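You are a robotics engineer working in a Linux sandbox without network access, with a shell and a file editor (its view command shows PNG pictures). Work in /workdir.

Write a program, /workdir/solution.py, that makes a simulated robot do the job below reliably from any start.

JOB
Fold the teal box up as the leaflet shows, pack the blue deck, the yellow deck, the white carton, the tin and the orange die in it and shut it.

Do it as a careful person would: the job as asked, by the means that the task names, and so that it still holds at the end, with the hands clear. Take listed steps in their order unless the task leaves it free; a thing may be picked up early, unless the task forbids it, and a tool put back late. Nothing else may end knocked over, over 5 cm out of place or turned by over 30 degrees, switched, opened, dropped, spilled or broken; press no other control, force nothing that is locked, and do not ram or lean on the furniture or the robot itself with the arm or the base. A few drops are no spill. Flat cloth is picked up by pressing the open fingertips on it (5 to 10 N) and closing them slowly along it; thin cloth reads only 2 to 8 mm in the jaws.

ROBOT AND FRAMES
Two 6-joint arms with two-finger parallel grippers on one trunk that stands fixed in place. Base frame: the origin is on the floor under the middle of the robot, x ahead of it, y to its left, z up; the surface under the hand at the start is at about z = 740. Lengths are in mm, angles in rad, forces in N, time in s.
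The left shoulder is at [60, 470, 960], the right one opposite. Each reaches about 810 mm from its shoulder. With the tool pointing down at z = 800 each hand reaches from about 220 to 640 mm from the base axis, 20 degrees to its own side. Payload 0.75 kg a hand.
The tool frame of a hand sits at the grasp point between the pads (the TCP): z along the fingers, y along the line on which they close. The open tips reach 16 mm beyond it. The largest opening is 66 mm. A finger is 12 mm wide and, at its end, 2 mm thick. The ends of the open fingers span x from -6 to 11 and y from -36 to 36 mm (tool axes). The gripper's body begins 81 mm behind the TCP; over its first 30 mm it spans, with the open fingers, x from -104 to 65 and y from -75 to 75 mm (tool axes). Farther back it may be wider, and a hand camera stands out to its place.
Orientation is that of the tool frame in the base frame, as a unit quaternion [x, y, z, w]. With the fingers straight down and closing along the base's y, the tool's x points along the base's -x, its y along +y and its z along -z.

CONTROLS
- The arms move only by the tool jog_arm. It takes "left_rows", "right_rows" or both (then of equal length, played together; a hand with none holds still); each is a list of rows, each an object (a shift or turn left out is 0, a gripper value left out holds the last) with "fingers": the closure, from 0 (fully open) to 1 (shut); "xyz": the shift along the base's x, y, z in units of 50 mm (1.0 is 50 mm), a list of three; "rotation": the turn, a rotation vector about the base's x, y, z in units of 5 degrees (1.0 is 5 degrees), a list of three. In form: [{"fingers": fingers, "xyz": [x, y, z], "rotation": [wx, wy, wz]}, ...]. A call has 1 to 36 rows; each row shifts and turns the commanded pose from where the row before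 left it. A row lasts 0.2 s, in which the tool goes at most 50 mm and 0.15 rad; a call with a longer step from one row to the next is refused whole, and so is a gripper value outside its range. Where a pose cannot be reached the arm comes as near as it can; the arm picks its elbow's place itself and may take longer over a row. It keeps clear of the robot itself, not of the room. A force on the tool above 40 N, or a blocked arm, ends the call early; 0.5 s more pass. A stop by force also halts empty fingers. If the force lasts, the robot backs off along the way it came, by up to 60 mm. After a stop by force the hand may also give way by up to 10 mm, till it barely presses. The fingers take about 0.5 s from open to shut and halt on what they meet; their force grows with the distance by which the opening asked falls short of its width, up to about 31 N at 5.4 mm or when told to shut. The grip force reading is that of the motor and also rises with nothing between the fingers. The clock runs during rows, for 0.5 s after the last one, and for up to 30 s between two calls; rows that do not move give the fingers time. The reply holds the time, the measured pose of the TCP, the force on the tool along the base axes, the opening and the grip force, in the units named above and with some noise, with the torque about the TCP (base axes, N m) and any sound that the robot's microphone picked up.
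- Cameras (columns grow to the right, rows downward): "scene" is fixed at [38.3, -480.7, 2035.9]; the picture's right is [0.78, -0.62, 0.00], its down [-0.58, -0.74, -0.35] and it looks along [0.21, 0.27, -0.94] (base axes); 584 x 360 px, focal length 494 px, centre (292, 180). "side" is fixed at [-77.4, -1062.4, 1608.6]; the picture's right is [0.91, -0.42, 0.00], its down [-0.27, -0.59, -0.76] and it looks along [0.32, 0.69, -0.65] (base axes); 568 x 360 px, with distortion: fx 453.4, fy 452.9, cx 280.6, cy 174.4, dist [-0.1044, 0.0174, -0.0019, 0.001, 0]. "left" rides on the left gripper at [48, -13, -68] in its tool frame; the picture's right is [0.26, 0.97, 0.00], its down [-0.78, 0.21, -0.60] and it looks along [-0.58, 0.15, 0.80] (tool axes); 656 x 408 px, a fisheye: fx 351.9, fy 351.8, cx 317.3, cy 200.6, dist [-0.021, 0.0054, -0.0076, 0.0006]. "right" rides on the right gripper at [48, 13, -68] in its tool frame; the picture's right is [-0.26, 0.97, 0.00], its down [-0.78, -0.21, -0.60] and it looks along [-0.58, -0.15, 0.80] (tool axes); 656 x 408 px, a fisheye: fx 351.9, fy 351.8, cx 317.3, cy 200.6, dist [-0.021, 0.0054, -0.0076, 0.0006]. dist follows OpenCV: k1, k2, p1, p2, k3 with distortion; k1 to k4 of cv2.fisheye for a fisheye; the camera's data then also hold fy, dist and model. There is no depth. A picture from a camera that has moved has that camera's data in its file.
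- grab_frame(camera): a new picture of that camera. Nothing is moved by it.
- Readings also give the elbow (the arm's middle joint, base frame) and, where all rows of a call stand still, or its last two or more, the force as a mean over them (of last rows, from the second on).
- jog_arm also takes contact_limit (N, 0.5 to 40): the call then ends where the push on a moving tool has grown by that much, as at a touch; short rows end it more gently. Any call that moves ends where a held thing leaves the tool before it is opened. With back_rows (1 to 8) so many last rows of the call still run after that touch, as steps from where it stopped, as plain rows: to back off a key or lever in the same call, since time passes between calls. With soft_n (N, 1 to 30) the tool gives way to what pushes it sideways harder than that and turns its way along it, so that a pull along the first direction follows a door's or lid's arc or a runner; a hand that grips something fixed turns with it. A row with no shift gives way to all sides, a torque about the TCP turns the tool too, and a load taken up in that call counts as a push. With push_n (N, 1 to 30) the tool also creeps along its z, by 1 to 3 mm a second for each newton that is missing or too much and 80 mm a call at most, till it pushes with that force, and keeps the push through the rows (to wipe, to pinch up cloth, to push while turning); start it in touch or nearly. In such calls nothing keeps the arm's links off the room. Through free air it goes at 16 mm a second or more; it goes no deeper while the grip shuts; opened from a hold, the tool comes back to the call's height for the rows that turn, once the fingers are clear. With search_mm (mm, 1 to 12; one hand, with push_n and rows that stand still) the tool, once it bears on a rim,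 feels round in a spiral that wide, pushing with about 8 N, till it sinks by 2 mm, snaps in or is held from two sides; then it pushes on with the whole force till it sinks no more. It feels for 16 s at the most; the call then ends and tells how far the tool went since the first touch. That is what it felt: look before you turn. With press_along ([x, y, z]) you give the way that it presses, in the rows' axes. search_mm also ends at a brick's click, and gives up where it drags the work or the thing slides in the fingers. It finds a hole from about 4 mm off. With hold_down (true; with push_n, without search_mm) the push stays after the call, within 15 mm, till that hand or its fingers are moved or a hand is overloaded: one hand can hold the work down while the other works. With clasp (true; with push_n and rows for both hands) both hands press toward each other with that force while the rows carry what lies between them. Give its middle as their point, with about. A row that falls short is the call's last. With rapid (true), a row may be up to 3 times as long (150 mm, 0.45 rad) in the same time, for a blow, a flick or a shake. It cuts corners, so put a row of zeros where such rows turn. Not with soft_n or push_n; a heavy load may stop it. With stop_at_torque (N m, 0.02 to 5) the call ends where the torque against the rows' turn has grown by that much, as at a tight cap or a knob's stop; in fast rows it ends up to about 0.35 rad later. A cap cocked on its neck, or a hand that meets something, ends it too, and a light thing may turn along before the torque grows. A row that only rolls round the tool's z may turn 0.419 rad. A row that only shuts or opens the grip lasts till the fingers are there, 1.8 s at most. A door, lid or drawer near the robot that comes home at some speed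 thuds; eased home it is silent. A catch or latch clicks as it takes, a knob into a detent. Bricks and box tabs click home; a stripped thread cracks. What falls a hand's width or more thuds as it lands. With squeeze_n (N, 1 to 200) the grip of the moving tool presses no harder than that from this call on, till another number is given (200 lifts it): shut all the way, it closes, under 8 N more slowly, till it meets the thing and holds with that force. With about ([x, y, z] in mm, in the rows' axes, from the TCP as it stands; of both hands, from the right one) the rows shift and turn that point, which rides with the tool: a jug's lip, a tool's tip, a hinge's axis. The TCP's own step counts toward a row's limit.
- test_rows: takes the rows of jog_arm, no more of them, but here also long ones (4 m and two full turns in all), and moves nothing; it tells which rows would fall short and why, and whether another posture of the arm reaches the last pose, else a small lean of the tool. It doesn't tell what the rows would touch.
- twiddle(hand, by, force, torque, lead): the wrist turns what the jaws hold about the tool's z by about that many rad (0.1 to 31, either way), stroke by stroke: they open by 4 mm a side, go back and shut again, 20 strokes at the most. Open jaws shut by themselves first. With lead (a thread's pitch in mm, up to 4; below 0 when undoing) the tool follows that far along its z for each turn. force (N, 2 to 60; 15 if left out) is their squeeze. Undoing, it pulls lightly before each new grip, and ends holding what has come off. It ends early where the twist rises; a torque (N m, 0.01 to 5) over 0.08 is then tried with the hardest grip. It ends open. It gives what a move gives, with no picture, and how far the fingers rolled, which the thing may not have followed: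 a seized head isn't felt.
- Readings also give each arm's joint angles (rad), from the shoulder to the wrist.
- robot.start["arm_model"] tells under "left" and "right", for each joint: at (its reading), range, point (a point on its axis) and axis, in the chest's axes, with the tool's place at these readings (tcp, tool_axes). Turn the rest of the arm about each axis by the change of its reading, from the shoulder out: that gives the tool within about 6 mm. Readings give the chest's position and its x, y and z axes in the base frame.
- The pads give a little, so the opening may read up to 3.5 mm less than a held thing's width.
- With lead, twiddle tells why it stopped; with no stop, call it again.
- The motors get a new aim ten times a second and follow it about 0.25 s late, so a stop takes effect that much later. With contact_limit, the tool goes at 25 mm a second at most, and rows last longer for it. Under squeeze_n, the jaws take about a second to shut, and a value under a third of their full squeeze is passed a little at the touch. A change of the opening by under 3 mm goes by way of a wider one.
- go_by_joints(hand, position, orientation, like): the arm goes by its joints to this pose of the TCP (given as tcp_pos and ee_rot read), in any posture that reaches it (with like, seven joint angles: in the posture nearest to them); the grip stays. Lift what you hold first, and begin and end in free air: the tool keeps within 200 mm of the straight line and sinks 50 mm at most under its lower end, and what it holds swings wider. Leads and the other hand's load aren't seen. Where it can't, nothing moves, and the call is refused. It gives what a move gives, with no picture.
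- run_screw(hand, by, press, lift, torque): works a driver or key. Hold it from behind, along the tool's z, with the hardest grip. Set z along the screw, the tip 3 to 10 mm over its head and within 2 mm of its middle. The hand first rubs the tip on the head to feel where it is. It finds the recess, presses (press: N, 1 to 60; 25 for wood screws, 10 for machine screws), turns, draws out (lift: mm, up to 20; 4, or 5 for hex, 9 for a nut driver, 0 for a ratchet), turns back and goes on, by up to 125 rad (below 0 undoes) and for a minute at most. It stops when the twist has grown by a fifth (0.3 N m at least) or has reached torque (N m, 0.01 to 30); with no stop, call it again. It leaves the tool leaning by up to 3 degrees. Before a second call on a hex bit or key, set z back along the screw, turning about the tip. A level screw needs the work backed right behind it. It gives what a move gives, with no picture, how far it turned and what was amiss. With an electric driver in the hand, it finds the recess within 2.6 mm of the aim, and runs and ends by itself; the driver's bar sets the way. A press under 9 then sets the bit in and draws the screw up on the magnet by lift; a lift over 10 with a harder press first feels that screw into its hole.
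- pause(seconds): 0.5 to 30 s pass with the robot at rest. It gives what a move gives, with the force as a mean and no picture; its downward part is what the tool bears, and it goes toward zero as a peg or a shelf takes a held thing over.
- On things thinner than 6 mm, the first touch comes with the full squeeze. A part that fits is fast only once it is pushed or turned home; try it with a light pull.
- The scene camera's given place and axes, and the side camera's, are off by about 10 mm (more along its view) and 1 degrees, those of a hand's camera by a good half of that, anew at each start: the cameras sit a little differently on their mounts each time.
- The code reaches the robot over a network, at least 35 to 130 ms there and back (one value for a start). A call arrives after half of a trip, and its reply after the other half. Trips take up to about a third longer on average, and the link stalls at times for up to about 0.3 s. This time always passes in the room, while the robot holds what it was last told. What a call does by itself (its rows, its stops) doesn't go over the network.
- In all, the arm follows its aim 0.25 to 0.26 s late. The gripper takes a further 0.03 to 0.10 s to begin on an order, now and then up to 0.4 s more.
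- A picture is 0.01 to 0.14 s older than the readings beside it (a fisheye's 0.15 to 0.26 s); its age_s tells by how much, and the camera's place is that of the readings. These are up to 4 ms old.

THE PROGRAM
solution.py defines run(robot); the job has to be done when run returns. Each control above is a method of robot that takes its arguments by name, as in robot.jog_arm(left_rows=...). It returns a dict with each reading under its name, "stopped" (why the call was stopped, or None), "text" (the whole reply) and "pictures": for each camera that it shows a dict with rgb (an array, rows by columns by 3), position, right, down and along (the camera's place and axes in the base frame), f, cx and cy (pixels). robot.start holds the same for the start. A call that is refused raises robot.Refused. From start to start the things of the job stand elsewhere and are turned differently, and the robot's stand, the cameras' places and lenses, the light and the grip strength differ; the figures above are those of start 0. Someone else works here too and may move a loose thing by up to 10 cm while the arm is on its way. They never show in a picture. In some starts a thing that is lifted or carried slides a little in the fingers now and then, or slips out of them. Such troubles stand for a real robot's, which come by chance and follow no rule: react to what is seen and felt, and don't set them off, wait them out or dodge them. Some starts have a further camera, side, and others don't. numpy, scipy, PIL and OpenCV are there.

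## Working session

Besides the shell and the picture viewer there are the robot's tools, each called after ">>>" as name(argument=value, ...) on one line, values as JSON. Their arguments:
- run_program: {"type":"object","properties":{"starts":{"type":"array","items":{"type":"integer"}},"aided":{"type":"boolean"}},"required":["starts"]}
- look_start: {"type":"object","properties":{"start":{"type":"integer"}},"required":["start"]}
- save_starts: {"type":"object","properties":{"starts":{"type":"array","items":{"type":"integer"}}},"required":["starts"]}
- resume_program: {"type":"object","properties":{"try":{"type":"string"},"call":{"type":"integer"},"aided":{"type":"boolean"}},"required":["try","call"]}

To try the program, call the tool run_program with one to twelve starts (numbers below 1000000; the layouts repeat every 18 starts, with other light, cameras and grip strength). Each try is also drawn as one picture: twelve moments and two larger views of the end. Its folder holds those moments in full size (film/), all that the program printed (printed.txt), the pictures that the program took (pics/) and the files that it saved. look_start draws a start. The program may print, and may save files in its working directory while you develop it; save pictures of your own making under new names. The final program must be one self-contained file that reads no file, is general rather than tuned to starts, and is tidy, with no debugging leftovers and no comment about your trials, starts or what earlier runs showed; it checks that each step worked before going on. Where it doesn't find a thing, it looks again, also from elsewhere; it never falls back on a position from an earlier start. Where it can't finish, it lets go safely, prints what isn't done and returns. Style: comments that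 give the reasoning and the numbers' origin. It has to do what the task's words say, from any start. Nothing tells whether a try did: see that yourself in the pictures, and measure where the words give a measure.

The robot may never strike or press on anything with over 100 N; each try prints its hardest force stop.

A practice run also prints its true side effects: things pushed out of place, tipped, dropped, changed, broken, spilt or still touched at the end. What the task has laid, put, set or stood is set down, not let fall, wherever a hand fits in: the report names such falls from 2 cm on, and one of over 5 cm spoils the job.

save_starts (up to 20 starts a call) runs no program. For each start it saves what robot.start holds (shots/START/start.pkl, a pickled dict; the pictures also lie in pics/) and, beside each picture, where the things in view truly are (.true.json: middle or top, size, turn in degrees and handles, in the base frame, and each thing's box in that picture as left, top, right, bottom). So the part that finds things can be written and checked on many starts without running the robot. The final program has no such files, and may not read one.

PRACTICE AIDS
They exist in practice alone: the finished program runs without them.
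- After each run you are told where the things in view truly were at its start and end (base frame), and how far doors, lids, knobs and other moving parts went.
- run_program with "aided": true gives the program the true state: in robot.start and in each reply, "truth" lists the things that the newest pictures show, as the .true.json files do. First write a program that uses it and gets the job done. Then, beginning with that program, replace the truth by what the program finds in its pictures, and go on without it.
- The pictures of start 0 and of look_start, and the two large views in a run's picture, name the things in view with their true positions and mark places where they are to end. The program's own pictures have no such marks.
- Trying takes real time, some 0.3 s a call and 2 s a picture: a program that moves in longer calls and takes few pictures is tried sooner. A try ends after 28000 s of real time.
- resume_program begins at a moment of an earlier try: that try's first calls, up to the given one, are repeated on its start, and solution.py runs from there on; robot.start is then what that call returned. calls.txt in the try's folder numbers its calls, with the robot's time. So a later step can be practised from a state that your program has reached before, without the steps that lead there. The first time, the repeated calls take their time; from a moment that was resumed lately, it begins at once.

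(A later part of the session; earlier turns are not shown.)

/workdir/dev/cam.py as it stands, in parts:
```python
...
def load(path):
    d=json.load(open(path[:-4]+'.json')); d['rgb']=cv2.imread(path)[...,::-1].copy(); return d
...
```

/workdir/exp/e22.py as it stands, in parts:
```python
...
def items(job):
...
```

```bash
cd /workdir; cat src/b_arm.py src/c_rig.py
```

```text
# ---------------------------------------------------------------- arms

TIP = vec(4.0, 0.0, 16.0)     # middle of the fingers' end edges in the tool frame
TIP_HALF = 5.3                # half the length of such an edge
WRIST = 216.0                 # from the fingertips back to the wrist, by the arm's model
OPEN = 66.0                   # the largest opening
# Per joint: the lag that friction leaves behind the command (rad), the droop for each metre of the wrist's
# lever (rad), and the stiffness (N m per rad). They are measured as commanded less read joint angles.
PLAY = vec(5.5, 11.3, 9.0, 3.5, 3.0, 7.0) * 1e-3
DROOP = vec(0.0, -0.045, -0.05, 0.0, 0.0, 0.0)
STIFF = vec(200.0, 270.0, 270.0, 100.0, 100.0, 50.0)


class Pose:
    """Where the fingertips are to go: place, axes, opening, push (N), and the step to get there (mm for
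    each row of 0.2 s)."""

    def __init__(self, p, R, opening=None, push=(0, 0, 0), step=30.0):
        self.p, self.R, self.opening = np.array(p, float), R, opening
        self.push, self.step = np.array(push, float), step

    def clears_stand(self):
        """Whether the gripper's body and the wrist keep off the robot's own stand. The body's corners are
        those of the robot's description; the limits are about where the robot stops short of the stand."""
        corners = [(x, y * s, -97) for x, y in ((-104, 20), (-40, 75), (10, 75), (65, 25)) for s in (-1, 1)]
        body, wrist = self.p + np.array(corners) @ self.R.T, self.p - WRIST * self.R[:, 2]
        return np.all((body[:, 0] > 186) | (body[:, 2] > 885)) and (wrist[0] > 198 or wrist[2] > 960)


class Arm:
    """One arm. Poses are those of the fingertips, and true ones as far as pictures tell."""

    def __init__(self, name, start):
        model = start["arm_model"][name]
        self.name = name
        self.joints = [i for i, (low, high) in enumerate(model["range"]) if high > low]
        chest = np.array(start["chest position"], float)
        self.zero = np.array(model["at"])[self.joints]
        self.limits = np.array(model["range"])[self.joints]
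        self.points = np.array(model["point"])[self.joints] + chest
        self.axes = np.array([unit(model["axis"][i]) for i in self.joints])
        self.R0 = Rotation.from_matrix(np.array(model["tool_axes"]).T).as_matrix()
        self.p0 = np.array(model["tcp"]) + chest + self.R0 @ TIP
        self.shoulder = self.points[1]
        self.offset = np.zeros(6)     # true joint angles less the read ones
        self.slack = np.zeros(6)      # where each joint's command stands within its play
        self.push = np.zeros(3)
        self.opening_asked = OPEN
        self.camera_at = self.camera_axes = None
        self.read(start)
        self.order = self.q - self.droop(self.q)

    def chain(self, q):
        """Place and axes of the fingertips, and each joint's place and axis."""
        R, t = np.eye(3), np.zeros(3)
        axes, points = np.empty((6, 3)), np.empty((6, 3))
        for i in range(6):
            axes[i], points[i] = R @ self.axes[i], R @ self.points[i] + t
            R = R @ exp_rot(self.axes[i] * (q[i] - self.zero[i]))
            t = points[i] - R @ self.points[i]
        return R @ self.p0 + t, R @ self.R0, points, axes

    def fk(self, q):
        """Place and axes of the fingertips, and the Jacobian (mm and rad for each rad)."""
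        p, R, points, axes = self.chain(q)
        return p, R, np.vstack([np.cross(axes, p - points).T, axes.T])

    def balls(self):
        """Centres and radii of balls that hold the arm, to tell what it hides in a picture."""
        p, R, points, _ = self.chain(self.true_q)
        hand = [((0, s * (self.opening / 2 + d / 4), -d), 9 + d / 3) for s in (1, -1) for d in (0, 10, 25, 45, 70)]
        hand += [((x, y, -112), 38) for x, y in ((-80, 0), (-40, 0), (0, 0), (45, 0), (0, 50), (0, -50))]
        wrist = p - WRIST * R[:, 2]
        links = np.linspace([points[1], points[2], wrist], [points[2], wrist, p - 130 * R[:, 2]], 9)
        return [(p + R @ c, r) for c, r in hand] + [(c, 65) for c in links.reshape(-1, 3)]

    def ik(self, p, R, q):
        """Joint angles near q for a pose, or None where it is out of reach. Damped least squares, in which
        a rad of turn counts as 200 mm."""
        q = np.array(q, float)
        for _ in range(60):
            p1, R1, J = self.fk(q)
            e = np.r_[p - p1, 200 * log_rot(R @ R1.T)]
            if np.abs(e).max() < 0.01:
                return q
            J[3:] *= 200
            d = np.linalg.solve(J.T @ J + 9 * np.eye(6), J.T @ e)
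            q += d * min(1.0, 0.4 / np.abs(d).max())
        return None

    def droop(self, q):
        """How far the joints hang below their command under the weight of the arm."""
        p, R, J = self.fk(q)
        return DROOP * (J[2] - np.cross(J[3:].T, WRIST * R[:, 2])[:, 2]) / 1000

    def read(self, reply):
        n = self.name
        self.read_R = Rotation.from_quat(reply[n + "_ee_rot"]).as_matrix()
        self.read_tcp = np.array(reply[n + "_tcp_pos"], float)
        q = np.array(reply[n + "_joint angles"])[self.joints]
        # The joint angles are read to a thousandth of a rad only; the pose is finer.
        fine = self.ik(self.read_tcp + self.read_R @ TIP, self.read_R, q)
        self.q = q if fine is None else fine
        self.opening = reply[n + "_opening"]
        self.force = np.array(reply[n + "_wrist_force"], float)  #DEV
        self.grip = reply[n + "_grasp_force"]

    @property
    def step(self):
        """What the arm was last told."""
        return self.order, self.slack, self.opening_asked, self.push

    @step.setter
    def step(self, step):
        self.order, self.slack, self.opening_asked, self.push = step

    @property
    def true_q(self):
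        return self.q + self.offset

    @property
    def p(self):
        return self.fk(self.true_q)[0]

    @property
    def R(self):
        return self.fk(self.true_q)[1]

    def give(self, q, push):
        """How far the command has to lie beyond q for the fingertips to push so."""
        return self.fk(q)[2][:3].T @ push / 1000 / STIFF

    def plan(self, poses, begin=None, q=None, margin=0.0):
        """Rows that lead straight from pose to pose, from the pose begin or the posture q, else from where
        the arm is. Per row: the joints' command, their slack, the opening and the push."""
        if q is None:
            q = self.true_q if begin is None else self.ik(begin.p, begin.R, self.true_q)
        if q is None:
            raise Failed(f"the {self.name} arm can't reach {begin.p.round()}")
        p, R, _ = self.fk(q)
        slack, opening, push, steps = self.slack, self.opening_asked, self.push, []
        for to in poses:
            w = log_rot(to.R @ R.T)
            wanted = opening if to.opening is None else to.opening
            # The TCP and the wrist sweep farther than the tips in a turn, so turns are limited too.
            n = int(np.ceil(max(np.linalg.norm(to.p - p) / to.step, 1,
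                                np.linalg.norm(w) / min(0.11, 0.02 * to.step))))
            for s in np.arange(1, n + 1) / n:
                q1 = self.ik(p + s * (to.p - p), exp_rot(s * w) @ R, q)
                if q1 is None or not self.within(q1 - self.offset, margin):
                    raise Failed(f"the {self.name} arm can't reach {to.p.round()}")
                # A joint that reverses first has to cross its play.
                slack = np.clip(slack + 8 * (q1 - q), -PLAY, PLAY)
                q, f = q1, push + s * (to.push - push)
                order = q - self.offset - self.droop(q) + slack + self.give(q, f)
                steps.append((order, slack, opening + s * (wanted - opening), f))
            p, R, opening, push = to.p, to.R, wanted, to.push
        return steps

    def split(self, steps):
        """The same way with no row over the robot's limits of 50 mm and 0.15 rad."""
        short, before = [], self.order
        for order, *others in steps:
            (p, R, _), (p1, R1, _) = self.fk(before), self.fk(order)
            shift, turned = np.linalg.norm(p1 - R1 @ TIP - p + R @ TIP), np.linalg.norm(log_rot(R1 @ R.T))
            n = int(max(shift / 48, turned / 0.145)) + 1
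            short += [(before + (order - before) * (k + 1) / n, *others) for k in range(n)]
            before = order
        return short

    def postures(self, pose):
        """The joint angles, with the elbow up and the wrist not flipped, that reach a pose; or None."""
        d = pose.p - self.shoulder
        for roll in (-2.0, 0.0, 2.0):
            q = self.ik(pose.p, pose.R, np.r_[self.heading(d), 0.3, 1.4, 0.0, 1.4, roll])
            if q is not None and abs(q[3]) < 1.9:
                q[5] = wrap(q[5], 2 * np.pi)
                if self.within(q - self.offset):
                    return q
        return None

    def raised(self, q, z):
        """The posture with the tips brought up to z, or as far toward it as the arm allows."""
        p, R, _ = self.fk(q)
        for rise in np.linspace(0, z - p[2], 7)[1:] if z > p[2] else ():
            q1 = self.ik(p + rise * EZ, R, q)
            if q1 is None or not self.within(q1 - self.offset, 0.08):
                break
            q = q1
        return q

    def heading(self, d):
        """The first joint's angle that points the arm along d."""
        ahead = self.p0 - self.shoulder
        return self.zero[0] + self.axes[0, 2] * wrap(np.arctan2(d[1], d[0]) - np.arctan2(ahead[1], ahead[0]), 2 * np.pi)

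    def reaches(self, poses, margin=0.02):
        """Whether the arm can get to the first pose and go on from there through the others."""
        q = self.postures(poses[0])
        try:
            return (q is not None and all(p.clears_stand() for p in poses)
                    and bool(self.plan([Pose(p.p, p.R, step=60) for p in poses], q=q, margin=margin)))
        except Failed:
            return False

    def within(self, q, margin=0.0):
        """Whether no joint is at its end, and the elbow and the wrist are well bent: stretched out, they
        lose a direction of travel."""
        return q[2] > 0.4 + 2 * margin and q[4] > 0.17 + margin and np.all(
            (q > self.limits[:, 0] + 0.04 + margin) & (q < self.limits[:, 1] - 0.04 - margin))

    def rows(self, steps):
        """Planned steps as jog_arm takes them: shifts of the TCP in 50 mm, turns in 5 degrees."""
        p, R, _ = self.fk(self.order)
        rows = []
        for order, _, opening, _ in steps:
            p1, R1, _ = self.fk(order)
            rows.append({"xyz": (((p1 - R1 @ TIP) - (p - R @ TIP)) / 50).tolist(),
                         "rotation": (np.degrees(log_rot(R1 @ R.T)) / 5).tolist(),
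                         "fingers": float(np.clip(1 - opening / OPEN, 0, 1))})
            p, R = p1, R1
        return rows

    def halt(self):
        """After a stop the command stands where it just holds the arm."""
        self.step = self.q - self.droop(self.true_q), np.zeros(6), self.opening_asked, np.zeros(3)

    def settle(self, gain=0.8):
        """In free air the joints tell where the command must stand. Rows are steps from there."""
        seen = self.q - self.droop(self.true_q) + self.slack + self.give(self.true_q, self.push)
        self.order = self.order + gain * (seen - self.order)


class Rig:
    """The robot: both arms and the cameras."""

    def __init__(self, robot):
        self.robot = robot
        self.arms = {h: Arm(h, robot.start) for h in HANDS}
        self.scene_shift = np.zeros(6)     # what sets the scene camera right
        self.clicks = 0                    # heard so far
        for h, arm in self.arms.items():
            view = View(h, robot.start["pictures"][h])
            arm.camera_at = arm.read_R.T @ (view.pos - arm.read_tcp) - TIP
            arm.camera_axes = view.R @ arm.read_R
            calibrate_mount(arm, view)

    def call(self, name, **args):
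        try:
            reply = getattr(self.robot, name)(**args)
        except self.robot.Refused as refusal:
            raise Failed(f"the robot refused a call ({refusal})") from refusal
        if "left_tcp_pos" in reply:
            for arm in self.arms.values():
                arm.read(reply)
        self.clicks += reply["text"].partition("heard:")[2].partition("\n")[0].count("click")
        return reply

    def play(self, plans, loaded=False, **options):
        """Runs planned rows (hand -> steps), 36 to a call. Returns why the robot stopped, if it did. Card
        that leaves the fingers ends a call too; the rows then go on, unless the hand is loaded."""
        for _ in range(40):
            plans = {h: self.arms[h].split(steps) for h, steps in plans.items()}
            count = max(len(steps) for steps in plans.values())
            plans = {h: steps + steps[-1:] * (count - len(steps)) for h, steps in plans.items()}
            rows = {h + "_rows": self.arms[h].rows(steps[:36]) for h, steps in plans.items()}
            reply = self.call("jog_arm", **rows, **options)
            why = reply["stopped"] or ("fell short" if "short" in reply["text"] else None)
            for h, steps in plans.items():
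                self.arms[h].step = steps[:36][-1]
            done = 36
            if why:
                # A stop takes the push off both hands. One that held the work down has to do so again.
                holds = {h: [arm.step] for h, arm in self.arms.items() if h not in plans and arm.push.any()}
                for arm in self.arms.values():
                    arm.halt()
                if loaded or "held thing" not in why:
                    if holds:
                        self.play(holds)
                    return why
                done = min(int(re.search(r"row (\d+)", why + " row 1").group(1)), count - 1)
                plans.update({h: steps * count for h, steps in holds.items()})
            if done >= count:
                return None
            plans = {h: steps[done:] for h, steps in plans.items()}
        raise Failed("the arms are stopped again and again")

    def move(self, hand, poses, begin=None, rest=1, **options):
        """One hand goes through the poses, and stays at the last for so many more rows."""
        steps = self.arms[hand].plan(poses, begin)
        return self.play({hand: steps + steps[-1:] * rest}, **options)

    def go(self, hand, poses, within=None):
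        """A move through free air, corrected till the fingertips are so near their aim."""
        arm = self.arms[hand]
        self.move(hand, poses)
        arm.settle()
        end = poses[-1]
        for _ in range(4 if within else 0):
            if np.linalg.norm(arm.p - end.p) < within:
                break
            # The joints' friction acts alike only when the hand comes in the same way again.
            self.move(hand, [Pose(end.p + 12 * unit(poses[-2].p - end.p), end.R, step=12), end])
            arm.settle(1.0)

    def travel(self, hand, poses, clear=75.0, within=None):
        """Goes to the first pose by way of the joints, with the tips so far over the table, and
        then on through the others."""
        arm, first = self.arms[hand], poses[0]
        a, b = arm.true_q, arm.postures(first)
        if b is None:
            raise Failed(f"the {hand} arm can't reach {first.p.round()}")
        count = int(np.abs(b - a).max() / 0.3) + 1
        way = []
        for s in np.arange(count + 1) / count:
            p, R, _ = arm.fk(arm.raised(a + s * (b - a), TABLE + clear))
            way.append(Pose(p, R, first.opening if s else None, step=45))
        self.go(hand, way + poses, within)

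    def look(self, name):
        """A new picture. A hand's camera is placed by the corrected arm, not by the readings."""
        view = View(name, self.call("grab_frame", camera=name)["pictures"][name])
        if name in HANDS:
            arm = self.arms[name]
            view.tips, view.tool, view.opening = arm.p, arm.R, arm.opening
            view.pos, view.R = arm.p + arm.R @ arm.camera_at, arm.camera_axes @ arm.R.T
        else:
            view.move(self.scene_shift)
        view.balls = [ball for hand, arm in self.arms.items() if hand != name for ball in arm.balls()]
        return view


def finger_edges(opening, side):
    """Outline of a finger's end as its camera sees it (from the tips, tool axes): a point on
    the outer edge, the two corners of the end, a point on the inner edge."""
    y = opening / 2
    return np.array([[8.0, y + 8.5, -13.0], [5.3, y, 0], [-5.2, y, 0], [-8.4, y, -15.0]]) * [1, side, 1]


def calibrate_mount(arm, view):
    """The camera sits some mm off on its mount: its place follows from the fingertips."""
    # The fingers are black, so all that is brighter than 110 is background alike.
    light = np.minimum(view.rgb.max(2), 110).astype(float)
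    starts, ends, signs = [], [], []
    for side in (-1, 1):
        edge = finger_edges(arm.opening, side)
        for a, b in zip(edge[:-1], edge[1:]):
            for s in np.linspace(0.15, 0.85, 10):
                starts.append(a + s * (b - a))
                ends.append(starts[-1] + unit(b - a))
                signs.append(-side)

    def seen(at):
        """The edges' pixels and outward normals for a camera at this place."""
        a, b = (view.pixels((np.array(p) - at) @ arm.camera_axes.T) for p in (starts, ends))
        d = (b - a) / np.linalg.norm(b - a, axis=1)[:, None]
        return a, np.column_stack([d[:, 1], -d[:, 0]]) * np.array(signs)[:, None]

    # First a grid over twice the error that the mount may have, then a fit to the nearest edges.
    blurred = cv2.GaussianBlur(light, (0, 0), 2)
    best, top = None, -np.inf
    for shift in np.mgrid[-12:12.1:1, -12:12.1:1, -9:9.1:3].reshape(3, -1).T:
        uv, n = seen(arm.camera_at + shift)
        score = np.nansum(np.minimum(sample(blurred, uv + 3 * n) - sample(blurred, uv - 3 * n), 40))
        if score > top:
            best, top = arm.camera_at + shift, score
    for reach in (7, 4, 3):
        uv, n = seen(best)
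        steps = np.arange(-reach, reach + 0.1, 0.5)
        profile = np.nan_to_num(sample(light, uv[:, None] + n[:, None] * steps[:, None]))
        at, height = peak(gaussian_filter1d(profile, 2, axis=1, order=1), steps)
        ok, found = height > 2, uv + n * at[:, None]
        fit = least_squares(lambda x: ((seen(x)[0] - found) * n).sum(1)[ok], best, loss="cauchy")
        best = fit.x
    arm.camera_at = best
```

```bash
cd /workdir; ls runs/081_start6130; sed -n '355,380p' runs/081_start6130/calls.txt | cut -c1-400; cat dev/calls.py; cat dev/pp.py; ls runs/081_start6130/pics | tail -30
```

```text
calls.txt
film
film.png
pics
printed.txt
solution.py
import sys,glob,pickle,numpy as np
from scipy.spatial.transform import Rotation as Ro
np.set_printoptions(suppress=True, linewidth=200, precision=1)
run=glob.glob('/workdir/runs/'+sys.argv[1]+'*')[-1]; L=pickle.load(open(run+'/log.pkl','rb')); L=L[0] if isinstance(L,tuple) else L
hs=sys.argv[4:] or ['left','right']
for n,name,k,r in L:
    if int(sys.argv[2])<=n<=int(sys.argv[3]) and name!='grab_frame':
        o=[]
        for h in hs:
            R=Ro.from_quat(r[h+'_ee_rot']).as_matrix(); p=np.array(r[h+'_tcp_pos'])+R@[4,0,16]
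            o+=[h[0],len(k.get(h+'_rows',[])),p,'z',np.degrees(R[:2,2]),'F',np.array(r[h+'_wrist_force']),'o%.1f g%.1f'%(r[h+'_opening'],r[h+'_grasp_force'])]
        print(n,*o,k.get('squeeze_n',''),(r['stopped'] or '')[:40])
# pp.py run name... : pictures by their file number
import sys,glob,cv2,numpy as np,os
ims=[]
for a in sys.argv[1:]:
    if 'start' in a:
        run=glob.glob('/workdir/runs/'+a)[0]; continue
    f=glob.glob(run+'/pics/%03d_*.png'%int(a))[0]
    im=cv2.imread(f)
    if 'left' in f or 'right' in f: im=cv2.rotate(im,cv2.ROTATE_180)
    im=(255*(im/255.)**0.7).astype(np.uint8)
    im=cv2.resize(im,(656,408),interpolation=cv2.INTER_CUBIC); cv2.putText(im,os.path.basename(f),(4,18),0,.6,(0,255,255),2); ims.append(im)
cols=min(3 if len(ims)!=4 else 2,len(ims))
while len(ims)%cols: ims.append(ims[0]*0)
g=np.vstack([np.hstack(ims[i:i+cols]) for i in range(0,len(ims),cols)])
if g.shape[1]>1600: g=cv2.resize(g,None,fx=1600/g.shape[1],fy=1600/g.shape[1],interpolation=cv2.INTER_AREA)
cv2.imwrite('/tmp/a.png',g)
323_right.json
323_right.png
336_right.json
336_right.png
344_right.json
344_right.png
350_left.json
350_left.png
353_left.json
353_left.png
360_left.json
360_left.png
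363_left.json
363_left.png
365_left.json
365_left.png
373_left.json
373_left.png
376_left.json
376_left.png
379_left.json
379_left.png
380_scene.json
380_scene.png
382_left.json
382_left.png
385_right.json
385_right.png
388_right.json
388_right.png
```

```bash
cd /workdir; python3 dev/calls.py 079_start4138 345 360 2>&1 | cut -c1-260; cat src/f_watch.py
```

```text
345 l 22 [ 372.3 -108.4  802.3] z [  0.1 -32.7] F [-1.8  3.8  0.8] o52.2 g28.7 r 0 [ 370.3 -358.   971.4] z [-0.  29.7] F [-0.7 -0.2  0.7] o65.7 g0.1  
347 l 16 [ 381.3 -120.2  751.9] z [  0.3 -32.9] F [-1.8  4.5  4.7] o52.2 g28.6 r 0 [ 370.3 -358.   971.3] z [-0.  29.7] F [-0.6  0.9 -0.6] o65.7 g0.1  
348 l 10 [ 381.1 -118.9  829. ] z [  0.9 -32.8] F [ 1.6 -2.  -2.1] o66.1 g0.1 r 0 [ 370.3 -358.1  971.2] z [-0.  29.7] F [0.1 0.3 0.9] o65.7 g0.1  
350 l 21 [585.3  58.6 821.9] z [31.1 -2.4] F [ 1.9 -0.9  1.6] o66.1 g0.0 r 0 [ 370.3 -358.1  971.1] z [-0.  29.8] F [-0.7  0.7  0.5] o65.7 g0.2  
352 l 4 [574.4  48.6 790.9] z [31.3 -0.8] F [0.7 0.8 1.1] o66.1 g0.1 r 0 [ 370.3 -358.1  971.1] z [-0.  29.8] F [-0.2  0.9 -1.2] o65.7 g0.0  
353 l 5 [576.9  54.  789.4] z [30.7 -0.3] F [-1.9  2.8  0.2] o66.1 g0.1 r 0 [ 370.3 -358.1  971.1] z [-0.  29.8] F [-0.3 -0.2 -0.5] o65.7 g0.1  
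354 l 5 [576.5  51.5 790.2] z [31.6 -0.7] F [ 1.7 -2.5  0.1] o66.1 g0.1 r 0 [ 370.3 -358.1  971.1] z [-0.  29.8] F [ 0.3  0.  -0.1] o65.7 g0.0  
355 l 4 [579.2  48.9 768.1] z [31.7 -1. ] F [-2.5  2.2  1.8] o66.1 g0.0 r 0 [ 370.3 -358.1  971. ] z [-0.  29.8] F [-0.3  0.4  0.1] o65.7 g0.0  
356 l 4 [579.3  48.9 765.9] z [31.5 -0.8] F [ 0.1 -1.8  7.6] o52.1 g29.2 r 0 [ 370.3 -358.1  971. ] z [-0.  29.8] F [-0.6 -0.4 -0.1] o65.7 g0.1 200 
357 l 21 [ 306.6 -102.6  802. ] z [ -0.  -28.4] F [-2.5  4.   0.8] o52.1 g28.8 r 0 [ 370.3 -358.2  971. ] z [-0.1 29.8] F [-0.2  0.2 -0.5] o65.7 g0.1  
359 l 16 [ 312.3 -117.1  755.1] z [ -0.1 -29.1] F [-1.8  7.   7.8] o52.1 g28.4 r 0 [ 370.3 -358.   970.8] z [-0.1 29.8] F [-0.1  0.5  0.6] o65.7 g0.0  
360 l 10 [ 311.5 -119.   826.3] z [ -0.  -28.9] F [-0.4  0.4 -2.2] o66.3 g0.2 r 0 [ 370.3 -358.   970.8] z [-0.1 29.8] F [-0.4 -0.8  0.5] o65.7 g0.1  


# ---------------------------------------------------------------- keeping track

class Thing:
    """One of the things to pack. It is gripped across its size[0], and looks the same again after a turn by
    its period. Its slot is its place in the box; it is lowered so far (slide) before that, clear of the
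    things behind it, and then slid back. colour(green, blue) gives one or more masks that may be it."""

    def __init__(self, name, size, period, slot, slide, colour):
        self.name, self.size, self.period, self.slot, self.slide = name, vec(*size), period, slot, slide
        self.colour = colour
        self.foot, self.yaw, self.packed = None, 0.0, False
        self.goes = self.balks = 0     # how often it has been gone for, and been put back

    @property
    def round(self):
        return self.period < 90

    def yaws(self):
        return self.yaw + np.arange(0, 360, self.period)

    def corners(self, foot, yaw):
        if not self.round:
            return block(foot[:2], self.size, yaw, foot[2])
        return foot + self.size * [(cosd(a) / 2, sind(a) / 2, z) for a in range(0, 360, 15) for z in (0, 1)]


def things():
    """In the order of the task. Each is gripped along the box's x, so the fingers come down in the gaps
    between the slots: two decks at the back, and the carton, the die and the tin in the front row."""
    return [Thing("blue deck", (53, 73, 19), 180, (36, -36), 14,
                  lambda g, b: [(b > 0.22) & (b - 0.45 * g > 0.13) & (g > 0.1)]),
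            Thing("yellow deck", (53, 73, 19), 180, (-36, -36), 14,
                  lambda g, b: [(b < pale) & (g > -0.27) for pale in (-0.5, -0.38)]),
            Thing("white carton", (42, 56, 26), 180, (47, 31), 10,
                  lambda g, b: [(abs(g - 0.02) < 0.19) & (abs(b - 0.04) < 0.19)]),
            Thing("tin", (47, 47, 24), 30, (-45, 29), 11,
                  lambda g, b: [(g > 0.15) & (b < pale) for pale in (-0.2, -0.1)]),
            Thing("orange die", (25, 25, 25), 90, (2, 26), 6,
                  lambda g, b: [(g < -0.35) & (b < -0.33), (g < -0.08) & (b < -0.1)])]


SIDE = {"left": 1, "right": -1}
# Poses for calibrating, spread over those in which each hand works: the fingertips (from the blank's
# middle), the fingers' direction and their closing line.
STANCES = {"left": [((0, 170, 170), (0, -0.45, -1), (1, 0, 0)), ((-60, 130, 150), (0.4, -0.5, -1), (0, 1, 0)),
                    ((30, 150, 200), (0.4, -0.7, -1), (0.5, 1, 0)), ((-70, 120, 130), (0.15, -0.75, -1), (0, 1, 0))],
           "right": [((0, -60, 150), (-0.5, 0, -1), (0, 1, 0)), ((-40, 0, 130), (0, -0.4, -1), (-1, 0.3, 0)),
                     ((60, -20, 130), (0.1, -0.3, -1), (-1, 0, 0)), ((0, -120, 150), (0, 0.1, -1), (-1, 0, 0)),
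                     ((-60, -170, 130), (0, 0.7, -1), (0, 1, 0))]}


class Watch:
    """What the robot knows about the box and the table, and its ways of finding it out."""

    def __init__(self, rig):
        self.rig, self.left, self.right = rig, rig.arms["left"], rig.arms["right"]
        self.box = Box(*np.mean(WORKSPACE, axis=0), 0)     # flat; it is searched for all over the table
        self.doubt = dict.fromkeys(CREASES, 0.3)
        self.things = things()
        self.otherwise = ()
        self.matched = 0.0     # the share of the box's borders that the last picture showed
        self.sight = self.board = self.board_edge = self.table_edge = None

    def go(self, hand, poses, within=None):
        """Travels over the walls, and with the right hand also over the raised lid."""
        high = hand == "right" and self.box.angle["back"] > 10
        self.rig.travel(hand, poses, 230 if high else 80, within)

    def park(self, hand):
        """Takes a hand out of the scene camera's view of the table."""
        pose = Pose((300, 580 * SIDE[hand], 980), tool(-EZ, EY), OPEN)
        if np.linalg.norm(self.rig.arms[hand].p - pose.p) > 30:
            self.go(hand, [pose])

    def spread(self, shift, yaw, height=2.5, lean=0.5):
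        """How far each unknown of a fit may be off. A calibrated hand errs by about 2.5 mm in height and
        half a degree in lean."""
        return np.r_[shift, shift, yaw, height, lean, lean, [self.doubt[name] for name in CREASES]]

    def calibrate(self):
        """The hands lie some mm and degrees off their readings. Both look at the flat blank from
        several sides, which gives their joints' offsets and the blank's place."""
        self.park("right")
        self.park("left")
        for _ in range(3):
            scene = Sight(self.rig.look("scene"))
            self.box = self.box.moved(*search_box(scene, self.box, range(-180, 180, 4))[0])
            sightings, worst = [], np.inf
            for hand, arm in self.rig.arms.items():
                for at, along, across in STANCES[hand]:
                    p = vec(self.box.x, self.box.y, TABLE) + at
                    poses = [Pose(p + nearer * (arm.shoulder - p), tool(along, across), OPEN)
                             for nearer in np.arange(0, 0.4, 0.04)]
                    for pose in [pose for pose in poses if arm.reaches([pose], 0.08)][:1]:
                        self.go(hand, [pose])
                        errors = (10, 3, 8, 2) if any(s.arm is arm for s in sightings) else (25, 5, 12, 3)
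                        fit = BoxFit(Sight(self.rig.look(hand)), self.box, self.spread(*errors)).solve()
                        if fit.good:
                            sightings.append(Sighting(arm, fit))
                            place, worst = calibrate_joints([self.left, self.right], sightings, self.box.place)
                            self.box = self.box.moved(*place)
                self.park(hand)
            dbg('cal', len(sightings), '%.1f' % worst)
            # The pictures don't agree where the blank has been moved between them.
            if worst < 12 and all(sum(s.arm is arm for s in sightings) > 2 for arm in self.rig.arms.values()):
                self.align_scene()
                return self.map_table()
        raise Failed("the blank can't be seen well")

    def align_scene(self):
        """Sets the scene camera right by the blank."""
        view = self.rig.look("scene")
        fit = BoxFit(Sight(view), self.box, self.spread(20, 2, 0.1, 0.01)).solve()
        if fit.good:
            seen = fit.box(fit.x)
            shift = self.box.at(*seen.local(view.pos)) - view.pos
            self.rig.scene_shift = np.r_[0, 0, np.radians(self.box.yaw - seen.yaw), shift]
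        dbg('scene %.2f' % fit.share)

    def map_board(self):
        """Finds the board's corners, and the y of its edge toward the blank."""
        self.park("right")
        self.park("left")
        self.sight = Sight(self.rig.look("scene"))
        self.board = find_board(self.sight)
        self.board_edge = self.board[:, 1].min()
        dbg('board', self.board.mean(0), '%.0f' % self.board_edge)

    def map_table(self):
        """Finds the board, the table's edge and the things. A thing that doesn't show here is looked for
        over the board by the hand that is to take it."""
        self.map_board()
        self.table_edge = table_edge(self.sight)
        for thing in self.things:
            thing.foot = np.r_[self.board.mean(0), TABLE + BOARD]
            self.locate(thing, 170)
        dbg('edge', self.table_edge)

    def expect(self, bent, *otherwise):
        """Notes what a step should have done to the creases, as name -> (angle, doubt), and
        the angles to which they spring back where it has failed."""
        self.box = self.box.bent({name: angle for name, (angle, _) in bent.items()})
        self.doubt.update({name: doubt for name, (_, doubt) in bent.items()})
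        self.otherwise = otherwise

    def see(self, hand, moved=(4, 1.5), hints=(), unsure=9):
        """Measures the box from where the hand is, given by how much it may have shifted and turned. Tells
        whether the picture showed it, with no crease more unsure than so many degrees."""
        self.sight = Sight(self.rig.look(hand))
        boxes = [self.box, *map(self.box.bent, self.otherwise)]
        fit = max((BoxFit(self.sight, box, self.spread(*moved)).solve(hints) for box in boxes), key=lambda f: f.worth)
        self.fit = fit  #DEV
        self.matched = fit.share
        if not fit.good or fit.doubt[6:].max() > unsure:
            return False
        self.box, self.otherwise = fit.box(fit.x), ()
        # Creases creep and are brushed against, so some doubt stays on each that has been bent.
        self.doubt = {name: min(self.doubt[name], max(doubt, 2.5), 5) for name, doubt in zip(CREASES, fit.doubt[6:])}
        return True

    def viewpoints(self, hand, target, distance=330):
        """Poses that put the target just beyond the fingertips in the hand's picture. From 330 mm the whole
        box is in view."""
        arm = self.rig.arms[hand]
        for swing, lean in ((0, 20), (0, 35), (50, 25), (-50, 25), (0, 50), (50, 45), (-50, 45)):
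            away = unit((target - arm.shoulder) * [1, 1, 0])
            ray = sind(lean) * away - cosd(lean) * EZ
            R = tool(ray, turn(EZ, 90 + swing) @ away) @ turn(EY, 17)
            pose = Pose(target - distance * ray - R @ arm.camera_at, R, OPEN)
            if arm.reaches([pose], 0.08):
                yield pose

    def survey(self, hand, target=(0, 0, 20), moved=(20, 8)):
        """Measures the box from high up; failing that, from elsewhere, and with the scene camera's help.
        The angle of a flat or narrow panel hardly shows from anywhere, so the last looks ask for less."""
        hints = []
        for k, unsure in enumerate((9, 9, 9, 15, 30, 30)):
            around = self.box.moved(*hints[0]) if hints else self.box
            poses = list(self.viewpoints(hand, around.at(*target)))
            if poses:
                self.go(hand, [poses[k % len(poses)]])
            if self.see(hand, moved, hints, unsure):
                return
            moved = 40, 15
            hints = [search_box(Sight(self.rig.look("scene")), self.box, self.box.yaw + np.arange(-48, 49, 4))[0]]
        raise Failed("the box can't be seen well")

    def approach(self, hand, hover):
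        """Goes to the pose hover() over the work and measures the box from there: what the hand
        sees itself is free of its arm's errors. Starts again where the box had been moved."""
        for _ in range(3):
            self.go(hand, [hover()])
            before = self.box
            if not self.see(hand, (6, 2.5)):
                self.survey(hand)
                self.go(hand, [hover()])
            if self.box.off(before) < 20:
                return

    def ground(self, place):
        """The height of what a thing at this place stands on."""
        if np.all(np.abs(self.box.local([*place[:2], 0])[:2]) < (SIDE_X, END_Y)):
            return TABLE + CARD
        return TABLE + BOARD * (cv2.pointPolygonTest(self.board, tuple(place[:2]), True) > -3)

    def locate(self, thing, reach, expected=False):
        """Looks for a thing in the last picture, so far round its last place. Where it has just
        been set down, a weaker match will do."""
        # The coarse start of a wide search may be drawn off by a patch of shadow, so a narrow one is done too.
        place, share = max((search_thing(self.sight, thing, thing.foot, far, self.table_edge) for far in (reach, 20)),
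                           key=lambda found: found[1])
        foot = np.r_[place[:2], self.ground(place)]
        if foot[2] != thing.foot[2]:
            place, share = search_thing(self.sight, thing, foot, 20, self.table_edge)
        self.share = share  #DEV
        found = share > (0.33 if expected and np.linalg.norm(foot - thing.foot) < 12 else 0.5)
        if found:
            thing.foot, thing.yaw = np.r_[place[:2], foot[2]], place[2]
        return found

    def hunt(self, thing):
        """Looks for a thing from high up: at its last place, in the box, on the board and round it, and at
        last with the scene camera."""
        middle = self.board.mean(0)
        on, beside = (self.board + middle) / 2, 1.4 * self.board - 0.4 * middle
        for place in (thing.foot[:2], self.box.place[:2], *on, *beside):
            for pose in list(self.viewpoints("left", np.r_[place, TABLE]))[:1]:
                self.go("left", [pose])
                self.sight = Sight(self.rig.look("left"))
                if self.locate(thing, 400):
                    return
        self.park("left")
        self.sight = Sight(self.rig.look("scene"))
        if not self.locate(thing, 500):
            raise Failed(f"the {thing.name} can't be found")
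```

```bash
cd /workdir; wc runs/081_start6130/calls.txt; tail -45 runs/081_start6130/calls.txt | cut -c1-250; cat runs/081_start6130/printed.txt; for n in 350 353 360 363 365 373 376; do python3 -c "
import json;d=json.load(open('runs/081_start6130/pics/${n}_left.json'));print($n,{k:v for k,v in d.items() if k in('position','along','age_s')})"; done; python3 dev/pp.py 081_start6130 360 363 365 373 376 379
```

```text
 339 1356 6803 runs/081_start6130/calls.txt
295 919.5 s jog_arm
296 922.5 s jog_arm
297 923.4 s jog_arm
298 926.0 s jog_arm
299 929.6 s jog_arm
300 929.6 s grab_frame
301 934.2 s jog_arm
302 934.3 s grab_frame
303 935.9 s jog_arm
304 937.4 s jog_arm
305 939.0 s jog_arm
306 940.5 s jog_arm
307 941.9 s jog_arm
308 947.1 s jog_arm
309 947.1 s grab_frame
310 951.2 s jog_arm
311 954.0 s jog_arm
312 954.0 s grab_frame
313 958.9 s jog_arm
314 958.9 s grab_frame
315 960.5 s jog_arm
316 962.0 s jog_arm
317 963.4 s jog_arm
318 965.0 s jog_arm
319 966.5 s jog_arm
320 967.9 s jog_arm
321 972.9 s jog_arm
322 972.9 s grab_frame
323 980.4 s jog_arm
324 982.5 s jog_arm
325 982.6 s grab_frame
326 986.7 s jog_arm
327 986.8 s grab_frame
328 987.7 s grab_frame
329 990.6 s jog_arm
330 990.7 s grab_frame
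331 994.4 s jog_arm
332 997.6 s jog_arm
333 997.6 s grab_frame
334 1003.4 s jog_arm
335 1006.4 s jog_arm
336 1006.4 s grab_frame
337 1012.3 s jog_arm
338 1016.3 s jog_arm
339 1018.7 s jog_arm
Stopped, as the left hand can't reach its work. Not done: pack the things; shut the lid; leave the board in its place and the hands clear.
350 {'position': [288.6, 39.6, 1065.7], 'along': [0.3829, -0.5146, -0.7671], 'age_s': 0.248}
353 {'position': [517.0, 198.1, 872.4], 'along': [0.8424, 0.209, -0.4967], 'age_s': 0.231}
360 {'position': [381.7, -2.1, 864.5], 'along': [0.1388, -0.8945, -0.4251], 'age_s': 0.254}
363 {'position': [379.8, -12.3, 889.4], 'along': [0.1305, -0.8883, -0.4405], 'age_s': 0.242}
365 {'position': [522.8, 114.1, 882.1], 'along': [0.7999, 0.095, -0.5926], 'age_s': 0.226}
373 {'position': [368.4, 18.8, 875.7], 'along': [0.2206, -0.8267, -0.5176], 'age_s': 0.241}
376 {'position': [421.6, 76.8, 889.9], 'along': [0.8401, -0.058, -0.5393], 'age_s': 0.231}
```

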